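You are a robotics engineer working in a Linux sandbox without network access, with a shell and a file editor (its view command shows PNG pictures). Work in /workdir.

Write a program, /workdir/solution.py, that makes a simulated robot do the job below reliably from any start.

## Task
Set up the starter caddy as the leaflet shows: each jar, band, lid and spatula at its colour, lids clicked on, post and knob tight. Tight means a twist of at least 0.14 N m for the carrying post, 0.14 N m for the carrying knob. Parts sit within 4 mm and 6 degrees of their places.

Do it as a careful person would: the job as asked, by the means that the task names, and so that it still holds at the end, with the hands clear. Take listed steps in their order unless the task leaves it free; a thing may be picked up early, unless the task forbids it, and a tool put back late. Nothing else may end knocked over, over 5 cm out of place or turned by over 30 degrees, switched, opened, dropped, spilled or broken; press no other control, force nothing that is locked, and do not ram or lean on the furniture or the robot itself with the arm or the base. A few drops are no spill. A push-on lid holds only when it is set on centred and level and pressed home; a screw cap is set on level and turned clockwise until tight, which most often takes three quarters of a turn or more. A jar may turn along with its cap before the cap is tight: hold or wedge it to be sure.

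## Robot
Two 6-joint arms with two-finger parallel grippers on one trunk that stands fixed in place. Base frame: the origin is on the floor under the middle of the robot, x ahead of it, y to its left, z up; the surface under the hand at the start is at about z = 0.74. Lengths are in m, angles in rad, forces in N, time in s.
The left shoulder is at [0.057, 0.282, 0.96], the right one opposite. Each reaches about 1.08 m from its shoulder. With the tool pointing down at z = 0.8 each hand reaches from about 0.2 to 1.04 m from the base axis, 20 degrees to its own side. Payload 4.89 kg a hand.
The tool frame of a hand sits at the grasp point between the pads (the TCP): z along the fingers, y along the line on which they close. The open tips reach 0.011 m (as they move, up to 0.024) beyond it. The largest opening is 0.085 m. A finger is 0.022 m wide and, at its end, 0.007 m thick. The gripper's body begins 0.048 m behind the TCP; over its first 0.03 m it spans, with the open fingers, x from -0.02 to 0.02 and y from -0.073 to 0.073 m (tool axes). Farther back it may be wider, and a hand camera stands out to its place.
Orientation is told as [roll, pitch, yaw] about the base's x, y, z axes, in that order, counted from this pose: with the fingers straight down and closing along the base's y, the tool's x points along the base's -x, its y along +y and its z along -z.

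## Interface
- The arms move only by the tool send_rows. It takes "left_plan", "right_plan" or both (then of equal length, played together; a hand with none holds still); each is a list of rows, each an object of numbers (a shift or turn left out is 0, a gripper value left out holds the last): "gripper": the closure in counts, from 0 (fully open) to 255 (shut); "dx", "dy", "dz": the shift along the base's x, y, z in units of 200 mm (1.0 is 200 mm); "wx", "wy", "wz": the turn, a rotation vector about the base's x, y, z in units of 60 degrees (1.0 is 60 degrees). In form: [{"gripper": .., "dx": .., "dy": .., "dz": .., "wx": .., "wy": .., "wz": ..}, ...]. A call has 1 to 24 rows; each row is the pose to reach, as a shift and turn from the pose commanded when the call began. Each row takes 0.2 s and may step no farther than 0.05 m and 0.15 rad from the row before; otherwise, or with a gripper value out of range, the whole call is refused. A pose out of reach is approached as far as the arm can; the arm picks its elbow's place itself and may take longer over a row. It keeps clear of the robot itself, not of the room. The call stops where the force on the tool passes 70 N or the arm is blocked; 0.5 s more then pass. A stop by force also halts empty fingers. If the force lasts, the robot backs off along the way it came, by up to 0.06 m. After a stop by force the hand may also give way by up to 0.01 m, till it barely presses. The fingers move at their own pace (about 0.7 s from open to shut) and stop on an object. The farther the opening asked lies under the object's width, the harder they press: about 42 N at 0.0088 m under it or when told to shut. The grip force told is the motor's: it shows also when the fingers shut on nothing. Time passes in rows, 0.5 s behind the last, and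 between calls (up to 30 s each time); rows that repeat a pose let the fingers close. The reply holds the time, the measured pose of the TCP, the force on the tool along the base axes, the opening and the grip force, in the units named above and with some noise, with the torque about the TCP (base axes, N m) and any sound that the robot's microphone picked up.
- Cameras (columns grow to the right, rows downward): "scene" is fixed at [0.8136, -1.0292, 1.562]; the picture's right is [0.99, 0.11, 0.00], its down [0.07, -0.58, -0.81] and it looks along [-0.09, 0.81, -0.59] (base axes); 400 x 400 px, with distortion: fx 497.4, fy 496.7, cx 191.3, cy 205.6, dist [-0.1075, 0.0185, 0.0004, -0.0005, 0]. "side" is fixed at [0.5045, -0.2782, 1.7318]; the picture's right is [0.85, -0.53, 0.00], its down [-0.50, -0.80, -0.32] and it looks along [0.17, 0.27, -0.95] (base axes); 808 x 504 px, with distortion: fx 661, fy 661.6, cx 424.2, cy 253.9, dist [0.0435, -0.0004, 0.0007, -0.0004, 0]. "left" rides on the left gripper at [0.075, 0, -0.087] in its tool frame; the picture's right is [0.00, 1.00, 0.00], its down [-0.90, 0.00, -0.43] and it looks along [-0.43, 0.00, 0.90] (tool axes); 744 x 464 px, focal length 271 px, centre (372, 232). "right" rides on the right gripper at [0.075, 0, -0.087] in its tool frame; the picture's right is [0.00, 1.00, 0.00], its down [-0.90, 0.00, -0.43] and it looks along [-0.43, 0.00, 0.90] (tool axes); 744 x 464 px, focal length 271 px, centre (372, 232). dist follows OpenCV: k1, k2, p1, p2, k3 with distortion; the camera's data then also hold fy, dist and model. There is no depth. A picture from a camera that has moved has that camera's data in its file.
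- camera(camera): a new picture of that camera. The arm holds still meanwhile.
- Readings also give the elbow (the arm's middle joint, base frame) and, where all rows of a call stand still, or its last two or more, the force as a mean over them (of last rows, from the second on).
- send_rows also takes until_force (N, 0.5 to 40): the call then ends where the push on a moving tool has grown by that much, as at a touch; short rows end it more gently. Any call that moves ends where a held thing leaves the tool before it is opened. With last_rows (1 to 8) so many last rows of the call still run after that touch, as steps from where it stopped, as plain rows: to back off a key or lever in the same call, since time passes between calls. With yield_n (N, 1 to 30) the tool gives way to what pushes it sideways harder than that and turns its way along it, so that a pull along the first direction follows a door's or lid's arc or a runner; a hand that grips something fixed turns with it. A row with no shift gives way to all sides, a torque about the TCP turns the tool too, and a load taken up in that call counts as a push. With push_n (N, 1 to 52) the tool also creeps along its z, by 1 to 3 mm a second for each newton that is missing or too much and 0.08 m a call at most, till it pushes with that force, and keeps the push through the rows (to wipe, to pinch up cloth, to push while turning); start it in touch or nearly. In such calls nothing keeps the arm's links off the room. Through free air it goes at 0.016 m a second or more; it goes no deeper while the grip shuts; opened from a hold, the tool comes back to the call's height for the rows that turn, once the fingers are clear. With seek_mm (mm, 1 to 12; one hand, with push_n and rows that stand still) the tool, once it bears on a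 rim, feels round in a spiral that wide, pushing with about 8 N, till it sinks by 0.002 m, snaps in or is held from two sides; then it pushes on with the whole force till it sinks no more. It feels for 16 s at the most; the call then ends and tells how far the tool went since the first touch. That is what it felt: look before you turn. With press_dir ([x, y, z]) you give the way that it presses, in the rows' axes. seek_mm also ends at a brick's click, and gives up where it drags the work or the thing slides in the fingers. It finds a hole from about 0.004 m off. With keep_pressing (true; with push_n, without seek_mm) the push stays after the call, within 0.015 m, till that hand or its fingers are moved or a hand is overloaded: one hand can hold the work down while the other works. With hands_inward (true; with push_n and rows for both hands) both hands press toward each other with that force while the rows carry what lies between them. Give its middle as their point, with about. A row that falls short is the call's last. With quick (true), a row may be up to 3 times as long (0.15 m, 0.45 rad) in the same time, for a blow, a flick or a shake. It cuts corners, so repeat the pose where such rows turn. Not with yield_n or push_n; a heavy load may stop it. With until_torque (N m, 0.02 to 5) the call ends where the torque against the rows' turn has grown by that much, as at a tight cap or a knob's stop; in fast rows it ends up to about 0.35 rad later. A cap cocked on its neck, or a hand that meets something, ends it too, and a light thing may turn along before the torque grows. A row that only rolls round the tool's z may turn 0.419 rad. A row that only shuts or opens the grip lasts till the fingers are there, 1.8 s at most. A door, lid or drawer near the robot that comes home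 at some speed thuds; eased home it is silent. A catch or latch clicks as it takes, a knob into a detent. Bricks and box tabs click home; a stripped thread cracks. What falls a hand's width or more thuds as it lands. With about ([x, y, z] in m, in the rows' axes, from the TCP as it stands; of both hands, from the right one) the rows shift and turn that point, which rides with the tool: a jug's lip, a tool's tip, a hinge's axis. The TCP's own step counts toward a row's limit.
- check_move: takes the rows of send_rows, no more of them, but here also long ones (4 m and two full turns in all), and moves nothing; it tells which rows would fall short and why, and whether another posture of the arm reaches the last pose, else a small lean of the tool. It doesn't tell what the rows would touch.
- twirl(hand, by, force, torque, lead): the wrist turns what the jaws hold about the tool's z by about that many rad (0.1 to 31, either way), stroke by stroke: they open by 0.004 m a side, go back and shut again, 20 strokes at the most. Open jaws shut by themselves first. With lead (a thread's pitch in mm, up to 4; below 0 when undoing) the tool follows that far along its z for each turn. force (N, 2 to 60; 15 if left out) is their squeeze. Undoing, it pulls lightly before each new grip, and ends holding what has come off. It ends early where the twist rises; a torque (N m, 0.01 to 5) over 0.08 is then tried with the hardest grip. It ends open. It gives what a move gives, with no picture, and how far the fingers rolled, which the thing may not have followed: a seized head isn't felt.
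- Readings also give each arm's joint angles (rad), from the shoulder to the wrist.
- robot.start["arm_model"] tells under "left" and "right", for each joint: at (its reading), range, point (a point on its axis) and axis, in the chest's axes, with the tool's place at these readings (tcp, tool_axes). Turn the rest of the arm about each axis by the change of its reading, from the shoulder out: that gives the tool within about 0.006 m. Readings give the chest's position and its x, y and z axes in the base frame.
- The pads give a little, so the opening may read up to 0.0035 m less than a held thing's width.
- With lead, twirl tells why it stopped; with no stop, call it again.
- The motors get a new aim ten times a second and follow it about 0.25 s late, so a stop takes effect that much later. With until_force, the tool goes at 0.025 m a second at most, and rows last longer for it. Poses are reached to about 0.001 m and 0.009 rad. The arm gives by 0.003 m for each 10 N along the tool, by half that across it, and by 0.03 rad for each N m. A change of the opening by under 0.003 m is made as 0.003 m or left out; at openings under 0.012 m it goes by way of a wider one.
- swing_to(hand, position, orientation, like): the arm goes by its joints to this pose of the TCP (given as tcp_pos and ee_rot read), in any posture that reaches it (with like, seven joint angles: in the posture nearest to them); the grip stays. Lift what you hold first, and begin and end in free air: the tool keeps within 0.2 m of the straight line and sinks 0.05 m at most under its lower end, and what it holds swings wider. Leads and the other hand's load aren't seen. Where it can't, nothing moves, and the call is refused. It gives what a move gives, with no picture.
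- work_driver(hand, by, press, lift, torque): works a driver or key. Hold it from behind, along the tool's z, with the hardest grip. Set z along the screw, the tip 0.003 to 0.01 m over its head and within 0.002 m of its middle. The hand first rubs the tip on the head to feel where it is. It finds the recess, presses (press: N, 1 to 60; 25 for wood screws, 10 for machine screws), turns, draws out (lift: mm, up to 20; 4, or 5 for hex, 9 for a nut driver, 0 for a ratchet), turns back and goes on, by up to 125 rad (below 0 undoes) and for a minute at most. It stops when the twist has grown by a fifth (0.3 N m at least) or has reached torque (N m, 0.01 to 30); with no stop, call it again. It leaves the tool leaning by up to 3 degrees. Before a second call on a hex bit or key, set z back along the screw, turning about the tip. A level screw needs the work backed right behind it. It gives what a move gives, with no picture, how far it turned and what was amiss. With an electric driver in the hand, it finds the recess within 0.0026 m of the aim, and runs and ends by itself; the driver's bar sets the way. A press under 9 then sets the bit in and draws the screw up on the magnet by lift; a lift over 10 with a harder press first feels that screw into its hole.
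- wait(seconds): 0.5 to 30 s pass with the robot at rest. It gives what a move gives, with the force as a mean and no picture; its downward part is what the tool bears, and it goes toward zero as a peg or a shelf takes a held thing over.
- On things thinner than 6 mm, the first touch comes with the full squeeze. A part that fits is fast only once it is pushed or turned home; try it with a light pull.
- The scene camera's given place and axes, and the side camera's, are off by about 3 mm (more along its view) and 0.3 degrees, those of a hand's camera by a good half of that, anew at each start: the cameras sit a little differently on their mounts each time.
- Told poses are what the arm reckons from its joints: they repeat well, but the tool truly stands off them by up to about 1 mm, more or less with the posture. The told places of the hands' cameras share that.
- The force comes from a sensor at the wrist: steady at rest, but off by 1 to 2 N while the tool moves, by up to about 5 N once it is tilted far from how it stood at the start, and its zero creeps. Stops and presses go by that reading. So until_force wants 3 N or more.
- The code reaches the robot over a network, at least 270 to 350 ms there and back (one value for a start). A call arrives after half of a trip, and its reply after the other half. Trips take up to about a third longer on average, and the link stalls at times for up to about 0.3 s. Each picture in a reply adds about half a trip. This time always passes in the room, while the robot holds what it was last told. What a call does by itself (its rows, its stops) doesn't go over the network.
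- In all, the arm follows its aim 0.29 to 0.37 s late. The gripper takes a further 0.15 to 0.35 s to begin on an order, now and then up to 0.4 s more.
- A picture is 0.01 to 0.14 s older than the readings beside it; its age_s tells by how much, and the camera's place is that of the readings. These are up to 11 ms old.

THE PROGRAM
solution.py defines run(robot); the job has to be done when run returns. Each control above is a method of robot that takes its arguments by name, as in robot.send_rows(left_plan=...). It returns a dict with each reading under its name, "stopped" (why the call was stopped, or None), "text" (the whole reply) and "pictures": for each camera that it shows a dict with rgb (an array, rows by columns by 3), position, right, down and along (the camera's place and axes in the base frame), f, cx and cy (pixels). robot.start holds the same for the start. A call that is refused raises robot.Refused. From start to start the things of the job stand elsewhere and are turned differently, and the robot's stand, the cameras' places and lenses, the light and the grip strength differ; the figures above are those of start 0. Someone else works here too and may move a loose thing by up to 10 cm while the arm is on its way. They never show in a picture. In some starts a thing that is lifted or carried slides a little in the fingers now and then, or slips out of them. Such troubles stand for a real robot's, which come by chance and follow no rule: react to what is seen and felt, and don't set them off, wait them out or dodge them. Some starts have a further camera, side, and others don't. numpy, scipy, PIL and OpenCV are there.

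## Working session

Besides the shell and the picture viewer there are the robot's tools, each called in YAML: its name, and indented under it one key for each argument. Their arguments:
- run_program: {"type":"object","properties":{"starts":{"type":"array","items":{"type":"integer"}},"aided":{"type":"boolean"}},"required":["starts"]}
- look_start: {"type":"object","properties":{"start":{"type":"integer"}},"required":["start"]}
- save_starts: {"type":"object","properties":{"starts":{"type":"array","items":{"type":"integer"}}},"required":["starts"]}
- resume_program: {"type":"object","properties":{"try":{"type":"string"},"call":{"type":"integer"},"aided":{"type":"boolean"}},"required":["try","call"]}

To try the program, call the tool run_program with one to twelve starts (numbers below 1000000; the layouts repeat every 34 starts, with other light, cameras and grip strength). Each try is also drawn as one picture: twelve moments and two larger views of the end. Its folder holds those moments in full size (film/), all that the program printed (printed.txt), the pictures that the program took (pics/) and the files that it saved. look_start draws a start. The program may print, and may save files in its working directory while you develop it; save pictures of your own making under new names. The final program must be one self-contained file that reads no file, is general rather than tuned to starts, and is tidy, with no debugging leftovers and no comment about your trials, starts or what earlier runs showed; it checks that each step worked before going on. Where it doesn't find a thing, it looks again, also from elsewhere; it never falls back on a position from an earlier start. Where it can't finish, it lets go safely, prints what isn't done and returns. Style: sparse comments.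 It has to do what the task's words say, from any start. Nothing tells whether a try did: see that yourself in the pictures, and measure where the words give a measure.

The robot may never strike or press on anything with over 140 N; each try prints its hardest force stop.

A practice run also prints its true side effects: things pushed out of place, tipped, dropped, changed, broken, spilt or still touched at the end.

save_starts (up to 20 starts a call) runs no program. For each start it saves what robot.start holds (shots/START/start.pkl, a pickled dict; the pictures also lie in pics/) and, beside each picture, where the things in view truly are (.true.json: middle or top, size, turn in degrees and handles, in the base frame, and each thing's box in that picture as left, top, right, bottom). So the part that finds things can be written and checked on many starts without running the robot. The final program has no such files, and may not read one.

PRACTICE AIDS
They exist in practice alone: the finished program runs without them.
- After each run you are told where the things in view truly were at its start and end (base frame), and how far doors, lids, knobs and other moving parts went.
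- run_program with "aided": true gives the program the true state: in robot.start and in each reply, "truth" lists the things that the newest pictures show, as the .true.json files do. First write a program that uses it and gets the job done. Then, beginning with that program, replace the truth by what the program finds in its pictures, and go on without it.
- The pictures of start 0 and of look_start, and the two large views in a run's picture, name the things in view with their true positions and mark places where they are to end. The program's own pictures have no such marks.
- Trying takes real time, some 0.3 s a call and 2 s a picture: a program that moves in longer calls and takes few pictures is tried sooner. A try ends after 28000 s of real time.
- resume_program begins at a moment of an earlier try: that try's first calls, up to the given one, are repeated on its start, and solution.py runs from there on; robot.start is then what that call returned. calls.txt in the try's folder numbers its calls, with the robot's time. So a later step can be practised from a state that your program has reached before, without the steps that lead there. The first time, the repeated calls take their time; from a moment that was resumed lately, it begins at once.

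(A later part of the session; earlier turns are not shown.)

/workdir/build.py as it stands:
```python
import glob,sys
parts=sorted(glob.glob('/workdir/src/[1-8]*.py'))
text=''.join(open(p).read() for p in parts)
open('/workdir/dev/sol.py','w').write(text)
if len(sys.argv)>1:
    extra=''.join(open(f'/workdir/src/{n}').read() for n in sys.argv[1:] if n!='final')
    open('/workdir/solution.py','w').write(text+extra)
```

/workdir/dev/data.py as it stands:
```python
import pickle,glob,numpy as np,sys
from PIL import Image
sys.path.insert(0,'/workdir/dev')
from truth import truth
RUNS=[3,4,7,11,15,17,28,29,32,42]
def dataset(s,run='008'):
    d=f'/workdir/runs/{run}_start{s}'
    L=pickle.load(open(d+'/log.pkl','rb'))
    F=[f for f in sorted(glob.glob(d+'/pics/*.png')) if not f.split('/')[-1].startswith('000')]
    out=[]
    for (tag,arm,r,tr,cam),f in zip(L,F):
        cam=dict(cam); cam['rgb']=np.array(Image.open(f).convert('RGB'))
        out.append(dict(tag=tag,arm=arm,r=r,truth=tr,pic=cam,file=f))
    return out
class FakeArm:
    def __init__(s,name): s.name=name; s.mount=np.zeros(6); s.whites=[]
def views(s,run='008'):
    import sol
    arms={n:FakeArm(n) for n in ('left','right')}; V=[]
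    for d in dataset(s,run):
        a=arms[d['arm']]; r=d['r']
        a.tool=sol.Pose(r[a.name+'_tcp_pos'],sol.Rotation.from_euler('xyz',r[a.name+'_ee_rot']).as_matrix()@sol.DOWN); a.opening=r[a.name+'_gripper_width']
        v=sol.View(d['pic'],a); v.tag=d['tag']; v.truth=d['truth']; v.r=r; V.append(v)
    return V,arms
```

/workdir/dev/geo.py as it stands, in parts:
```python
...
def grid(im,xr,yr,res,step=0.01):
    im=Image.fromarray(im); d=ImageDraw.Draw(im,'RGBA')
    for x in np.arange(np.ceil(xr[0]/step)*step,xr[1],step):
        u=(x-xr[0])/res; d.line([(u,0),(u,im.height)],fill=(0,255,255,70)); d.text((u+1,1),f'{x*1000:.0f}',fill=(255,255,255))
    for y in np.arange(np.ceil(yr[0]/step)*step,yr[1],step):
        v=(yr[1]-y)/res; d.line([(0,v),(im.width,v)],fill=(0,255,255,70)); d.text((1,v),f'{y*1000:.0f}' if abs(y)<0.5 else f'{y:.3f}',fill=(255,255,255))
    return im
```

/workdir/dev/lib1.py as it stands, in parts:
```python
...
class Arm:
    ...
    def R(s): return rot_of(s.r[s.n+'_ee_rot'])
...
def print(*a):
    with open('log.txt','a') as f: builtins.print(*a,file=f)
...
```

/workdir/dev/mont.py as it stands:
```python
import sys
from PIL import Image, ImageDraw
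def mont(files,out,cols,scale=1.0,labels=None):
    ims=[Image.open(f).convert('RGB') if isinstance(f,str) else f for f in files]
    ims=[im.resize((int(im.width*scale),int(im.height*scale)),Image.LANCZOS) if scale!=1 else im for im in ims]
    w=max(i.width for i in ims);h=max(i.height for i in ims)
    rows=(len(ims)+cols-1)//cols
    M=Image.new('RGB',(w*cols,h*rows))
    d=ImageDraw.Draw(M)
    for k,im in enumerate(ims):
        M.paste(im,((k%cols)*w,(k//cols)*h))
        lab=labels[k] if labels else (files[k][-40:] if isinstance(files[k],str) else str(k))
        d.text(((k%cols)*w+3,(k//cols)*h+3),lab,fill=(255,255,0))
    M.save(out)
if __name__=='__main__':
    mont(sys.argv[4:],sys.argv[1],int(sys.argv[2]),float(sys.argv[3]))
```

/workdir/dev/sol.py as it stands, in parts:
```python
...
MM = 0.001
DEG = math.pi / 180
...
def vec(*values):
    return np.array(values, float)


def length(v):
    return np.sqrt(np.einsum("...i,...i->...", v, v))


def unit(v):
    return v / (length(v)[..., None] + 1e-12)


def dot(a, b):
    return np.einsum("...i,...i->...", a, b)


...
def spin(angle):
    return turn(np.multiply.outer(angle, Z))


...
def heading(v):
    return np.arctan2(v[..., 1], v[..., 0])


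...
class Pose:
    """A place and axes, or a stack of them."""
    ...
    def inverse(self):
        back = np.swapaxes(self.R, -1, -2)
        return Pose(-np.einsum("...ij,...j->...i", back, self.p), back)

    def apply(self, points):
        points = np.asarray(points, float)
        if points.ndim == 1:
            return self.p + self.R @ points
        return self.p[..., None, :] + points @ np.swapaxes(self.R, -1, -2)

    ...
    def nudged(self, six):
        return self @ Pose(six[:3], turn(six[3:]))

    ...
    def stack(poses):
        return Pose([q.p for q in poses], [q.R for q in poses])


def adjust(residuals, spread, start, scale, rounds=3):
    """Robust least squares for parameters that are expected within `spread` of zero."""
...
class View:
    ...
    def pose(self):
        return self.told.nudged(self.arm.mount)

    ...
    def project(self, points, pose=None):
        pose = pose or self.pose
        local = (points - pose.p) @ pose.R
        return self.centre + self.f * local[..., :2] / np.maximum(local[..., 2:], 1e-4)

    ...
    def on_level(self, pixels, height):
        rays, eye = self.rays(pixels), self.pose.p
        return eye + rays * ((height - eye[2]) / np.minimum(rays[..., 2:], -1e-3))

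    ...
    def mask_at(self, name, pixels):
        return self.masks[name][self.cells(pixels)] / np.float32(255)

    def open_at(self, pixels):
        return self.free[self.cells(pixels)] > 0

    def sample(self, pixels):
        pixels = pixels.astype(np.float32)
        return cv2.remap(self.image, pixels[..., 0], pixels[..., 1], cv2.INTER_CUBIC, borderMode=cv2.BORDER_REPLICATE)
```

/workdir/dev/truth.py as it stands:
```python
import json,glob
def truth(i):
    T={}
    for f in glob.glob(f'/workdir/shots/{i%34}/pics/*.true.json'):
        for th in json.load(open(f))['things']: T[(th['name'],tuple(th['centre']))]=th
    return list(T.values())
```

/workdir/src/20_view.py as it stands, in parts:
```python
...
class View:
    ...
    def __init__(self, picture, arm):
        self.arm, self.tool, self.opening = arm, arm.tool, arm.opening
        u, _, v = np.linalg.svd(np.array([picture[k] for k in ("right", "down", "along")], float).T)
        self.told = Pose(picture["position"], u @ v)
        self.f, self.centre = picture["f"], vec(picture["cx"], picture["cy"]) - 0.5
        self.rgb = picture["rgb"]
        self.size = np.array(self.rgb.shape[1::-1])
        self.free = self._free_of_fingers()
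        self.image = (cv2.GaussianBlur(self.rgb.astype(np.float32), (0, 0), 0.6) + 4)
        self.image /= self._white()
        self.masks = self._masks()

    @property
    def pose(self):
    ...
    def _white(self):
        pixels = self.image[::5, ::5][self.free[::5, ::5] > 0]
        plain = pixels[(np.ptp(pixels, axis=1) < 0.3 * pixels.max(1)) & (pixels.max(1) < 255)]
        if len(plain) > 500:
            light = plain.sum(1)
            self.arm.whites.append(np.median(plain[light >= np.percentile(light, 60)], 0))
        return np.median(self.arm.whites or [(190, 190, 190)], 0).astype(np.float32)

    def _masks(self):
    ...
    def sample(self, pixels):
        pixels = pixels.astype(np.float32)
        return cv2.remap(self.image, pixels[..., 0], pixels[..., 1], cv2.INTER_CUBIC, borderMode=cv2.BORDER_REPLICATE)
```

View /tmp/a.png

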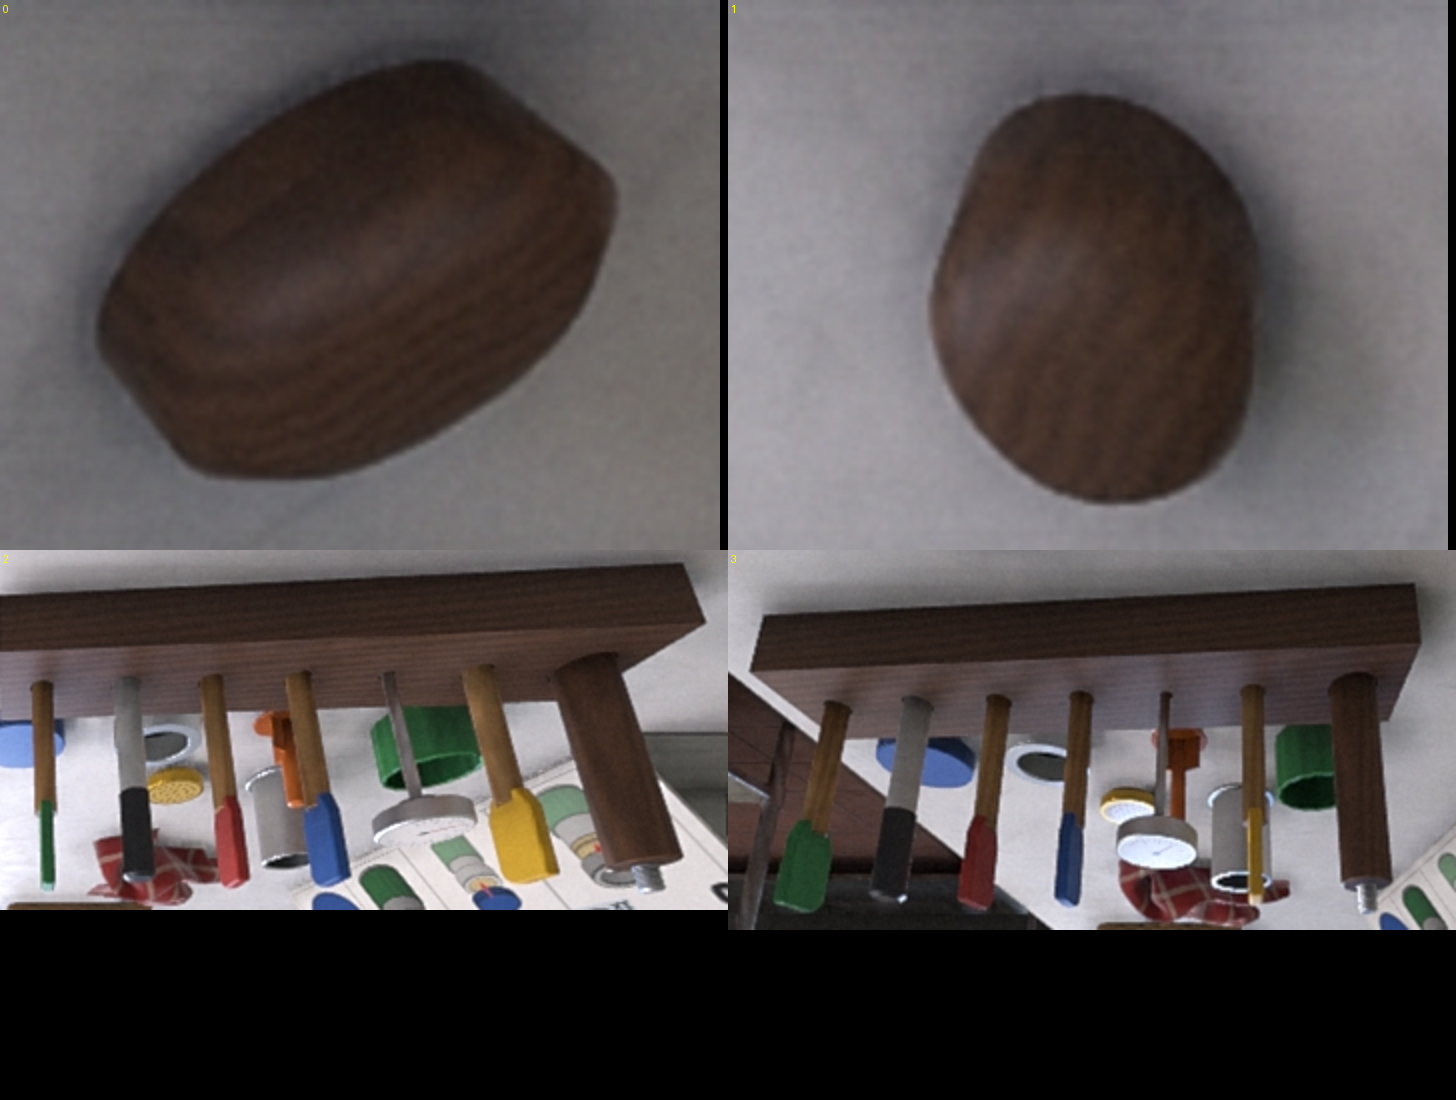

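```bash
cd /workdir; cat > src/25_outline.py <<'E'


# ---------------------------------------------------------------- outlines
# A tracer takes the eye in a thing's own frame and gives points on an edge, the edge's direction,
# the way outward and a weight for each point.

def spaced(count):
    return (np.arange(count) + 0.5) / count * 2 - 1


def radial(angle):
    return np.stack([np.cos(angle), np.sin(angle), np.zeros_like(angle)], -1)


def tangent_angle(eye, radius):
    return np.arccos(np.minimum(1, radius / length(eye[:, None, :2])))


def ring(radius, height, part="all", at=(0, 0), count=16, span=1.0):
    """A circle; of a cylinder's "foot" or "top" only the arc that lies on its silhouette."""
    centre = vec(*at, height)

    def trace(eye):
        eye = eye - centre
        middle, half = heading(eye)[:, None], np.full((len(eye), 1), math.pi)
        if part != "all":
            near = (eye[:, None, 2] > 0) == (part == "foot")
            half = np.where(near, tangent_angle(eye, radius), math.pi - tangent_angle(eye, radius))
            middle = np.where(near, middle, middle + math.pi)
        out = radial(middle + half * span * spaced(count))
        return centre + radius * out, np.cross(Z, out), out, np.minimum(1, half) * np.ones(count)
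    return trace


def sides(radius, low, high, count=6):
    heights = np.tile((low + high + (high - low) * spaced(count)) / 2, 2)

    def trace(eye):
        half = tangent_angle(eye, radius)
        out = radial(heading(eye)[:, None] + half * np.repeat((-1, 1), count))
        return radius * out + heights[:, None] * Z, Z + 0 * out, out, np.minimum(1, half) * np.ones(2 * count)
    return trace


def barrel(profile, count=24):
    """The silhouette of a convex solid of revolution with (radius, height) rows."""
    radii, heights = np.array(profile).T
    angles = math.pi * spaced(count)[:, None]

    def trace(eye):
        points = heights.mean() * Z
        sight = unit(points - eye)[:, None]
        first = unit(np.cross(sight, Z + 1e-3 * X))
        out = first * np.cos(angles) + np.cross(sight, first) * np.sin(angles)
        for _ in range(2):
            best = np.argmax(length(out[..., None, :2]) * radii + out[..., 2:] * heights, -1)
            points = radial(heading(out)) * radii[best][..., None] + heights[best][..., None] * Z
            sight = unit(points - eye[:, None])
            out = unit(out - sight * dot(out, sight)[..., None])
        return points, np.cross(out, sight), out, np.ones(out.shape[:2])
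    return trace


def block(low, high, counts, flat=False, span=0.8):
    """The silhouette of a box, with `counts` points on the edges along x, y and z; `flat` for a printed patch."""
    middle, half = (vec(*low) + high) / 2, (vec(*high) - low) / 2
    rows = []
    for axis in range(3):
        along, first, second = np.roll(np.eye(3), -axis, 0)
        for a, b in itertools.product((-1, 1), repeat=2):
            if not flat or a * first[2] + b * second[2] > 0:
                rows += [(middle + half * (along * t * span + a * first + b * second), along, a * first, b * second)
                         for t in spaced(counts[axis])]
    points, along, first, second = np.array(rows).transpose(1, 0, 2)

    def trace(eye):
        back = eye[:, None] - points
        shown = ((dot(back, first) > 0) != (dot(back, second) > 0)) | flat
        out = (first + second) * (1, 1, not flat)
        return points + 0 * back, along + 0 * back, out + 0 * back, shown * (1.0 if flat else 2.0)
    return trace


class Outline:
    """Edges with one colour inside and, if given, another outside; the same colour twice marks a filled area."""

    def __init__(self, tracers, inside, outside=None, weight=1.0):
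        self.tracers, self.inside, self.outside, self.weight = tracers, inside, outside, weight

    def edges(self, poses, eye):
        local = np.atleast_2d(poses.inverse().apply(eye))
        points, along, out, weight = (np.concatenate(a, 1) for a in zip(*(trace(local) for trace in self.tracers)))
        normal = unit(np.cross(along, points - local[:, None]))
        normal *= np.sign(dot(normal, out))[..., None]
        return poses.apply(points), normal @ np.swapaxes(poses.R, -1, -2), weight

    def contrast(self, view, inner, outer):
        if self.inside is None and self.outside is None:
            return np.ones(inner.shape[:-1])
        first = view.mask_at(self.inside, inner) if self.inside else 1 - view.mask_at(self.outside, inner)
        return first * (view.mask_at(self.outside, outer) if self.outside else 1 - view.mask_at(self.inside, outer))


def likeness(outlines, poses, views, gap=2.5 * MM):
    """How well the pictures agree with a thing at each of the poses, from 0 to 1."""
    score = 0
    for outline in outlines:
        total, seen = 0.02, 0.15
        for view in views if outline.weight else ():
            points, normal, weight = outline.edges(poses, view.pose.p)
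            inner, outer = view.project(points - gap * normal), view.project(points + gap * normal)
            weight = weight * view.open_at(inner) * view.open_at(outer)
            total = total + (weight * outline.contrast(view, inner, outer)).mean(1)
            seen = seen + weight.mean(1)
        score = score + outline.weight * np.log(total / seen)
    return np.exp(score / sum(outline.weight for outline in outlines))


class Marks:
    """Edges found in one picture within `reach` pixels of where a thing's outlines should lie."""

    def __init__(self, outlines, pose, view, reach, hidden=None):
        self.view, self.expected = view, 0
        found = [np.zeros((0, 7))]
        for outline in outlines:
            if outline.inside is None or outline.inside != outline.outside:
                points, normal, weight = (a[0] for a in outline.edges(pose, view.pose.p))
                keep = (weight > 0.3) & view.open_at(view.project(points))
                if hidden and keep.any():
                    keep[keep] = ~hidden(points[keep], view)
                if keep.any():
                    self.expected += keep.sum()
                    found.append(self._search(outline, points[keep], normal[keep], reach))
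        found = np.vstack(found)
        self.points, self.pixels, self.across = pose.inverse().apply(found[:, :3]), found[:, 3:5], found[:, 5:]

    def _search(self, outline, points, normal, reach):
        view = self.view
        centres, across = view.project(points), unit((normal @ view.pose.R)[:, :2])
        steps = np.arange(-reach - 1.5, reach + 1.6, 0.5)
        line = centres[:, None] + across[:, None] * steps[:, None]
        beside = (across[:, ::-1] * (1, -1))[:, None]
        colour = np.sqrt(np.maximum(sum(view.sample(line + k * beside) for k in (-1, 0, 1)) / 3, 0))
        strength = length(colour[:, 3:] - colour[:, :-3])
        steps, line = (steps[3:] + steps[:-3])[1:-1] / 2, (line[:, 3:] + line[:, :-3])[:, 1:-1] / 2
        before, middle, after = strength[:, :-2], strength[:, 1:-1], strength[:, 2:]
        gate = np.maximum(*(outline.contrast(view, line - k * across[:, None], line + k * across[:, None]) for k in (1.3, 2.5)))
        good = (middle >= before) & (middle > after) & (middle > 0.02) & (gate > 0.25) & view.open_at(line)
        merit = good * middle * gate / (1 + (steps / reach) ** 2)
        rows = np.flatnonzero(merit.max(1) > 0)
        best = rows, merit[rows].argmax(1)
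        offset = steps[best[1]] + 0.25 * (after - before)[best] / (2 * middle - before - after)[best]
        return np.hstack([points[rows], centres[rows] + across[rows] * offset[:, None], across[rows]])

    def residuals(self, pose, camera=None):
        return dot(self.view.project(pose.apply(self.points), camera) - self.pixels, self.across)


def fit(outlines, pose, views, spread, hidden=None, reaches=(5, 3, 2)):
    """Moves a pose onto the edges in the pictures. Also gives the share of its outline that was found."""
    x = np.zeros(6)
    for reach in reaches:
        marks = [Marks(outlines, pose.nudged(x), view, reach, hidden) for view in views]
        cameras = [view.pose for view in views]

        def residuals(y):
            moved = pose.nudged(y)
            return np.concatenate([m.residuals(moved, camera) for m, camera in zip(marks, cameras)])

        x = adjust(residuals, spread, x, reach / 3)
    return pose.nudged(x), (np.abs(residuals(x)) < 1).sum() / max(12, sum(m.expected for m in marks))


def calibrate(arm, outlines, pose, views):
    """Finds how a hand's camera really sits on its mount, from pictures of the base taken all round."""
    spread = vec(0.02, 0.02, 0, 0, 0, 0.1, 0.002, 0.002, 0.002, 0.004, 0.004, 0.004)
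    x = np.concatenate([np.zeros(6), arm.mount])
    for reach in (8, 6, 3, 2, 2):
        marks = [Marks(outlines, pose.nudged(x[:6]), view, reach) for view in views]
        x = adjust(lambda y: np.concatenate([m.residuals(pose.nudged(y[:6]), m.view.told.nudged(y[6:])) for m in marks]),
                   spread, x, reach / 3)
        arm.mount = x[6:]
    return pose.nudged(x[:6])
E
cat > /tmp/t.py <<'E'
import sys,time;sys.path.insert(0,'dev')
from data import *
from sol import *
from mont import mont
H=0.026
Q=list(itertools.product((-1,1),repeat=2))
wells=Outline([ring(0.02725,H,at=(a*.05,b*.042),count=24) for a,b in Q],None)
holes=Outline([ring(0.006,H,at=(a*.1035,b*.042),count=10) for a,b in Q]+[ring(.007,H,at=(0,.062),count=10),ring(.0032,H,at=(0,-.062),count=6)],None)
for s in RUNS:
    V,arms=views(s)
    b=[t for t in truth(s) if 'base' in t['name']][0]
    P=Pose([*b['centre'][:2],0.74],spin(b['yaw']*DEG))
    for n,a in arms.items():
        vs=[v for v in V if v.arm is a and v.tag=='calib']
        t=time.time();q=calibrate(a,[wells,holes],P,vs);t=time.time()-t
        e=[]
        for v in vs:
            f,ql=fit([wells,holes],q,[v],vec(.01,.01,0,0,0,.1)); e.append((np.round((f.p-q.p)[:2]*1e3,1).tolist(),round(float(ql),2)))
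        print(s,n,np.round((q.p-P.p)[:2]*1e3,1),round(heading(q.R[:,0])/DEG-b['yaw'],1),np.round(a.mount*1e3,1),e,round(t,2))
        if s==3 and n=='left':
            xs=np.arange(-.13,.13,.0002);ys=np.arange(.095,-.095,-.0002)
            G=q.apply(np.stack([*np.meshgrid(xs,ys),np.full((len(ys),len(xs)),H)],-1).reshape(-1,3)).reshape(len(ys),len(xs),3)
            im=np.median([v.sample(v.project(G)) for v in vs],0)
            import geo
            geo.grid(np.clip(im*200,0,255).astype(np.uint8),(-.13,.13),(-.095,.095),.0002).save('/tmp/a.png')
E
python build.py; python /tmp/t.py
```

```text
3 left [-0.7 -0.9] 0.0 [-0.9  0.8 -1.2 -2.7  1.1  0.8] [([0.1, -0.1], 0.97), ([-0.0, 0.0], 0.93), ([0.1, -0.2], 0.95), ([-0.1, 0.0], 0.98)] 0.07
3 right [ 0.7 -2. ] 0.2 [ 0.8 -0.9  1.8 -2.4  1.9  0.6] [([0.1, -0.2], 0.91), ([0.0, 0.1], 0.9), ([-0.0, -0.2], 0.94), ([-0.0, 0.1], 0.95)] 0.06
4 left [-0.2  0.4] 0.1 [ 1.   0.2  0.7 -0.4 -0.1 -0.3] [([0.1, 0.0], 0.72), ([-0.2, -0.1], 0.73), ([0.3, 0.2], 0.75), ([-0.0, -0.1], 0.79)] 0.07
4 right [ 0.6 -1.1] 0.1 [ 0.2  1.1  1.6  1.8 -0.  -0.1] [([-0.0, -0.1], 0.86), ([-0.1, -0.0], 0.87), ([0.1, 0.1], 0.91), ([0.1, -0.1], 0.89)] 0.06
7 left [-0.5 -0.4] 0.2 [ 0.5 -1.9 -0.5  0.4  0.4 -0. ] [([0.2, 0.2], 0.78), ([-0.1, -0.2], 0.78), ([0.0, 0.4], 0.78), ([-0.1, -0.1], 0.86)] 0.07
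7 right [0.5 1.1] -0.1 [ 0.1 -2.5  0.1  2.7 -0.  -0. ] [([-0.1, -0.0], 0.72), ([0.0, -0.1], 0.78), ([-0.0, 0.1], 0.8), ([0.0, -0.1], 0.83)] 0.06
11 left [ 0.7 -1.1] -0.3 [ 0.4 -0.1 -1.2 -2.  -1.4 -0.8] [([-0.0, -0.0], 0.85), ([0.0, -0.0], 0.82), ([0.0, 0.1], 0.91), ([0.0, -0.0], 0.88)] 0.07
11 right [-0.   0.8] -0.3 [-0.6 -0.5  0.1 -0.7 -3.1 -1.3] [([0.2, -0.0], 0.97), ([-0.1, -0.1], 0.99), ([-0.0, 0.0], 0.97), ([-0.0, 0.1], 0.99)] 0.06
15 left [0.3 1.2] -0.3 [ 1.6 -2.1  0.5 -3.4 -0.4 -0.8] [([0.0, 0.0], 0.99), ([-0.0, -0.1], 0.99), ([-0.1, 0.1], 0.99), ([0.0, -0.0], 0.99)] 0.07
15 right [0.7 0.1] -0.3 [-1.8  1.3  4.2 -2.6  1.7  1.2] [([0.0, 0.1], 0.99), ([-0.0, -0.0], 1.0), ([0.1, 0.0], 0.99), ([-0.1, -0.1], 0.99)] 0.06
17 left [ 1.1 -0.4] -0.5 [-1.   0.  -1.1 -0.4  2.3  1.3] [([-0.1, 0.1], 0.91), ([0.1, -0.0], 0.92), ([0.0, 0.0], 0.93), ([-0.1, -0.1], 0.96)] 0.07
17 right [0.4 1.2] -0.3 [ 1.4 -1.3  1.3 -1.1  1.4  0.2] [([-0.1, 0.1], 1.0), ([0.1, 0.0], 1.0), ([-0.0, -0.0], 0.99), ([0.0, -0.0], 0.99)] 0.07
28 left [0.5 0.9] 0.1 [-0.6  0.1 -2.6 -2.  -1.7 -0.6] [([0.1, 0.0], 0.9), ([-0.1, -0.1], 0.89), ([0.1, 0.1], 0.9), ([-0.0, -0.0], 0.96)] 0.07
28 right [-0.2 -1.5] 0.0 [-0.3 -0.2  1.4  0.5  1.5  0.9] [([-0.0, -0.2], 0.87), ([-0.1, 0.1], 0.89), ([0.1, -0.0], 0.95), ([0.0, -0.0], 0.91)] 0.07
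29 left [ 1.1 -0.1] 0.5 [ 0.8  0.2  1.2 -0.9  1.1 -0. ] [([0.1, -0.1], 1.0), ([-0.1, 0.0], 1.0), ([0.1, -0.0], 1.0), ([-0.0, 0.0], 0.99)] 0.07
29 right [-0.6 -1. ] 0.6 [ 0.6  0.5 -0.3 -0.1 -0.4 -0.7] [([-0.1, 0.0], 1.0), ([0.0, -0.1], 1.0), ([-0.1, 0.2], 1.0), ([0.1, -0.1], 1.0)] 0.07
32 left [ 0.1 -0.8] -0.0 [ 2.1 -0.5  2.3  0.8  1.9  0.2] [([0.1, 0.1], 0.77), ([-0.1, -0.0], 0.78), ([0.4, 0.1], 0.84), ([-0.1, -0.1], 0.84)] 0.07
32 right [0.7 0.3] -0.1 [ 0.4 -0.8 -0.6 -0.1 -1.3 -0.8] [([0.1, -0.0], 0.95), ([-0.1, 0.0], 0.99), ([0.1, -0.0], 0.98), ([-0.0, 0.0], 0.95)] 0.07
42 left [-0.2 -1.7] 0.2 [ 0.2 -0.9  3.7 -2.2  1.6  0.7] [([0.1, 0.2], 1.0), ([-0.0, -0.1], 0.99), ([0.1, 0.1], 0.98), ([-0.0, -0.0], 1.0)] 0.06
42 right [0.3 0.8] 0.3 [ 0.4 -0.3 -0.6  1.9  1.4  0.5] [([0.0, -0.0], 1.0), ([-0.0, -0.0], 0.99), ([0.1, 0.0], 1.0), ([-0.0, -0.0], 0.99)] 0.07
```

View /tmp/a.png

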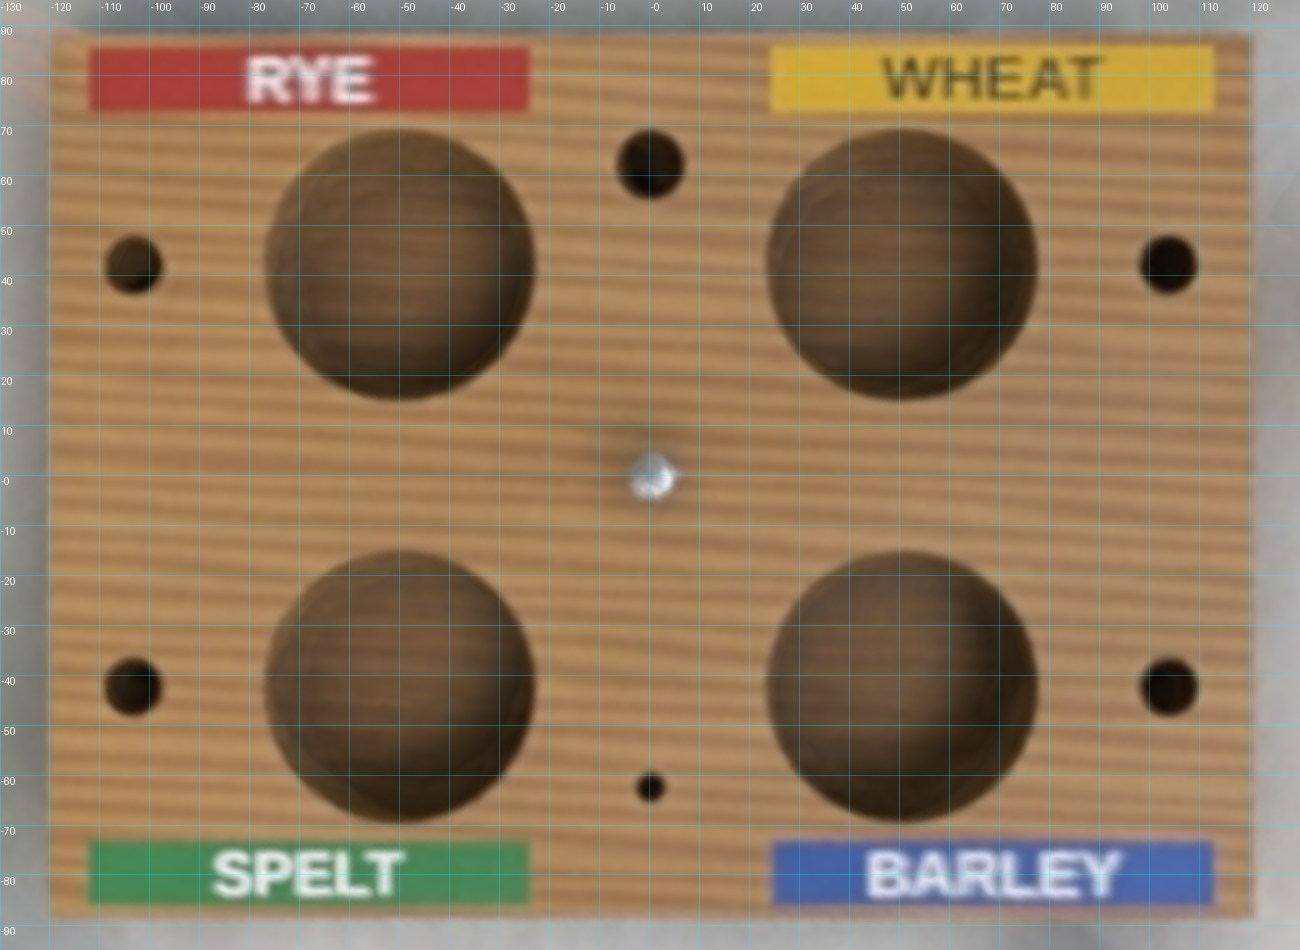

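```bash
cd /workdir; cat > /tmp/t.py <<'E'
import sys,time;sys.path.insert(0,'dev')
from data import *
from sol import *
H=0.026
Q=list(itertools.product((-1,1),repeat=2))
wells=Outline([ring(0.02725,H,at=(a*.05,b*.042),count=24) for a,b in Q],None)
holes=Outline([ring(0.006,H,at=(a*.1035,b*.042),count=10) for a,b in Q]+[ring(.007,H,at=(0,.062),count=10),ring(.0032,H,at=(0,-.062),count=6)],None)
def circ(vs,q,r,at):
    o=Outline([ring(r,H,at=at,count=32)],None); P=[]
    for v in vs:
        m=Marks([o],q,v,2.5); P.append(q.inverse().apply(v.on_level(m.pixels,0.766)))
    P=np.vstack(P)[:,:2]
    x=adjust(lambda y:(length(P-at-y[:2])-r-y[2])*1e3,vec(.01,.01,.01),np.zeros(3),0.4,5)
    return np.round((vec(*at,r)+x)*1e3,1).tolist()
def rect(vs,q,lo,hi,cl,out=None):
    o=Outline([block((*lo,H),(*hi,H),(12,4,0),flat=True)],cl,out); P=[];M=[]
    for v in vs:
        m=Marks([o],q,v,2.5); P.append(q.inverse().apply(v.on_level(m.pixels,0.766))); M.append(m.points)
    P=np.vstack(P);M=np.vstack(M)
    return [round(1e3*float(np.median(P[np.abs(M[:,k]-e[k])<1e-5,k])),1) for k in (0,1) for e in (lo,hi)]
for s in RUNS[:6]:
    V,arms=views(s)
    b=[t for t in truth(s) if 'base' in t['name']][0]
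    P=Pose([*b['centre'][:2],0.74],spin(b['yaw']*DEG))
    for n,a in arms.items():
        vs=[v for v in V if v.arm is a and v.tag=='calib']
        q=calibrate(a,[wells,holes],P,vs)
        print(s,n,circ(vs,q,.02725,(.05,.042)),circ(vs,q,.02725,(-.05,-.042)),circ(vs,q,.006,(.1035,-.042)),circ(vs,q,.007,(0,.062)),circ(vs,q,.0032,(0,-.062)),rect(vs,q,(.024,-.086),(.112,-.0725),'blue'),rect(vs,q,(-.112,.0725),(-.024,.086),'red'),rect(vs,q,(-.12,-.088),(.12,.088),None))
E
python /tmp/t.py
```

```text
3 left [50.2, 42.1, 27.0] [-50.3, -42.2, 27.1] [103.8, -42.4, 5.2] [0.0, 62.1, 6.4] [0.1, -62.5, 2.3] [24.6, 112.7, -85.8, -73.1] [-112.1, -24.3, 72.8, 85.6] [-120.2, 120.7, -88.4, 88.2]
3 right [50.2, 42.2, 27.0] [-50.2, -42.2, 27.0] [103.8, -42.4, 5.4] [0.0, 62.3, 6.4] [0.0, -62.4, 2.3] [24.5, 112.7, -86.0, -73.3] [-112.1, -24.2, 72.9, 85.7] [-120.5, 120.7, -88.3, 88.1]
4 left [50.5, 42.3, 26.9] [-50.3, -42.2, 26.8] [104.1, -42.5, 4.8] [0.1, 62.5, 6.1] [0.2, -62.7, 2.0] [24.8, 112.9, -86.3, -73.6] [-112.4, -24.3, 73.2, 85.9] [-120.7, 121.0, -88.3, 88.7]
4 right [50.3, 42.2, 27.0] [-50.1, -42.2, 27.0] [104.0, -42.4, 5.3] [0.2, 62.4, 6.3] [0.2, -62.5, 2.2] [24.7, 112.7, -85.9, -73.3] [-112.2, -24.3, 73.0, 85.7] [-120.6, 120.7, -88.3, 88.4]
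7 left [50.3, 42.2, 26.9] [-50.4, -42.3, 27.0] [104.0, -42.2, 5.2] [-0.0, 62.8, 6.0] [0.3, -62.2, 2.1] [24.8, 112.5, -85.6, -73.1] [-112.5, -24.5, 73.5, 86.3] [-120.7, 121.2, -88.5, 88.5]
7 right [50.4, 42.5, 26.9] [-50.3, -42.2, 26.9] [104.1, -42.0, 5.1] [0.1, 62.9, 6.0] [0.3, -62.1, 2.1] [24.9, 112.8, -85.5, -73.0] [-112.5, -24.3, 73.6, 86.6] [-120.7, 121.0, -88.4, 88.6]
11 left [50.3, 42.2, 27.0] [-50.2, -42.3, 26.9] [103.8, -42.5, 5.1] [0.1, 62.4, 6.3] [0.2, -62.6, 2.1] [24.6, 112.5, -86.1, -73.3] [-112.4, -24.3, 73.0, 85.7] [-120.6, 120.7, -88.2, 88.2]
11 right [50.2, 42.1, 27.0] [-50.1, -42.2, 27.1] [103.6, -42.3, 5.5] [-0.0, 62.2, 6.6] [0.1, -62.3, 2.4] [24.3, 112.4, -85.8, -72.9] [-112.3, -24.2, 72.8, 85.7] [-120.3, 120.3, -88.3, 88.2]
15 left [50.1, 42.1, 27.1] [-50.2, -42.1, 27.1] [103.4, -42.3, 5.4] [0.0, 62.2, 6.5] [0.1, -62.4, 2.5] [24.3, 112.3, -85.8, -73.0] [-112.2, -24.2, 72.7, 85.7] [-120.4, 120.4, -88.3, 88.1]
15 right [50.1, 42.1, 27.1] [-50.1, -42.1, 27.1] [103.5, -42.3, 5.5] [0.0, 62.2, 6.6] [0.2, -62.3, 2.5] [24.3, 112.4, -85.7, -72.9] [-112.2, -24.2, 72.7, 85.7] [-120.3, 120.4, -88.3, 88.1]
17 left [50.1, 42.2, 27.1] [-50.2, -42.2, 27.0] [103.5, -42.4, 5.4] [-0.2, 62.2, 6.4] [-0.1, -62.6, 2.2] [24.3, 112.2, -85.9, -73.2] [-112.6, -24.5, 72.7, 85.6] [-120.5, 120.5, -88.4, 88.3]
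17 right [50.1, 42.1, 27.1] [-50.1, -42.1, 27.1] [103.3, -42.2, 5.7] [-0.0, 62.2, 6.7] [-0.2, -62.3, 2.6] [24.1, 112.0, -85.7, -73.0] [-112.2, -24.3, 72.7, 85.7] [-120.2, 120.2, -88.3, 88.2]
```

```bash
cd /workdir; python - <<'E'
p='src/25_outline.py';s=open(p).read()
s=s.replace("""        colour = np.sqrt(np.maximum(sum(view.sample(line + k * beside) for k in (-1, 0, 1)) / 3, 0))
        strength = length(colour[:, 3:] - colour[:, :-3])
""","""        colour = sum(view.sample(line + k * beside) for k in (-1, 0, 1)) / 3
        strength = length(colour[:, 3:] - colour[:, :-3]) / np.sqrt(np.abs(colour.mean((1, 2)))[:, None] + 0.01)
""").replace("(middle > 0.02)","(middle > 0.05)")
open(p,'w').write(s)
p='src/20_view.py';s=open(p).read()
s=s.replace("""        self.masks = self._masks()
""","""        self.masks = self._masks()
        self.linear = cv2.GaussianBlur(((self.rgb.astype(np.float32) + 10) / (white + 6)) ** 2.3, (0, 0), 0.6)
""").replace("""        self.image /= self._white()
""","""        white = self._white()
        self.image /= white
""").replace("cv2.remap(self.image,","cv2.remap(self.linear,")
open(p,'w').write(s)
E
python build.py; python /tmp/t.py
```

```text
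3 left [50.1, 42.0, 27.2] [-50.2, -42.1, 27.2] [103.4, -42.3, 5.9] [-0.1, 62.1, 6.9] [-0.1, -62.1, 2.9] [24.1, 112.5, -85.7, -72.6] [-112.1, -24.2, 72.7, 85.7] [-120.2, 120.5, -88.2, 88.0]
3 right [50.1, 42.0, 27.2] [-50.1, -42.1, 27.2] [103.4, -42.3, 5.9] [-0.0, 62.1, 6.9] [-0.0, -62.2, 2.9] [24.0, 112.7, -85.8, -72.7] [-112.1, -24.1, 72.7, 85.7] [-120.2, 120.4, -88.2, 87.9]
4 left [50.1, 42.0, 27.2] [-50.1, -42.1, 27.2] [103.3, -42.2, 5.8] [-0.0, 62.1, 6.9] [0.0, -62.1, 2.8] [24.0, 112.4, -85.9, -72.6] [-112.3, -24.2, 72.7, 85.7] [-120.2, 120.3, -88.2, 88.1]
4 right [50.1, 42.1, 27.2] [-50.1, -42.1, 27.2] [103.3, -42.2, 5.9] [-0.0, 62.2, 6.9] [-0.0, -62.1, 2.9] [24.0, 112.3, -85.7, -72.6] [-112.2, -24.2, 72.8, 85.6] [-120.3, 120.3, -88.2, 88.0]
7 left [50.1, 42.0, 27.2] [-50.1, -42.1, 27.2] [103.3, -42.1, 5.9] [-0.0, 62.1, 6.8] [0.0, -62.1, 2.8] [24.0, 112.3, -85.7, -72.7] [-112.3, -24.2, 72.7, 86.4] [-120.4, 120.3, -88.2, 88.1]
7 right [50.1, 42.0, 27.2] [-50.2, -42.1, 27.2] [103.3, -42.1, 5.9] [0.0, 62.1, 6.8] [0.1, -62.1, 2.8] [24.1, 112.4, -85.6, -72.6] [-112.3, -24.2, 72.6, 86.1] [-120.2, 120.4, -88.3, 88.1]
11 left [50.1, 42.1, 27.2] [-50.1, -42.1, 27.2] [103.2, -42.2, 5.9] [-0.0, 62.2, 6.9] [0.0, -62.1, 2.8] [24.1, 112.2, -85.8, -72.6] [-112.3, -24.2, 72.7, 85.7] [-120.3, 120.3, -88.2, 88.0]
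11 right [50.1, 42.1, 27.2] [-50.1, -42.1, 27.2] [103.2, -42.1, 5.9] [-0.0, 62.2, 6.9] [0.0, -62.1, 2.9] [24.0, 112.4, -85.7, -72.6] [-112.3, -24.2, 72.7, 85.7] [-120.3, 120.3, -88.2, 88.1]
15 left [50.1, 42.1, 27.2] [-50.1, -42.1, 27.2] [103.2, -42.2, 5.9] [0.0, 62.1, 6.9] [0.0, -62.2, 2.9] [24.0, 112.3, -85.7, -72.6] [-112.3, -24.2, 72.7, 85.7] [-120.3, 120.3, -88.2, 88.1]
15 right [50.1, 42.1, 27.2] [-50.1, -42.1, 27.2] [103.2, -42.2, 5.9] [-0.0, 62.2, 6.9] [0.1, -62.1, 2.9] [24.0, 112.3, -85.7, -72.6] [-112.3, -24.2, 72.7, 85.8] [-120.2, 120.2, -88.2, 88.0]
17 left [50.1, 42.1, 27.2] [-50.1, -42.1, 27.2] [103.2, -42.2, 5.9] [-0.0, 62.1, 6.9] [-0.0, -62.2, 2.8] [24.1, 112.4, -85.8, -72.6] [-112.3, -24.1, 72.6, 85.6] [-120.2, 120.5, -88.2, 88.1]
17 right [50.1, 42.1, 27.2] [-50.1, -42.1, 27.2] [103.2, -42.2, 5.9] [-0.0, 62.2, 6.9] [-0.1, -62.1, 2.9] [24.0, 112.2, -85.7, -72.6] [-112.2, -24.1, 72.7, 85.7] [-120.1, 120.2, -88.2, 88.1]
```

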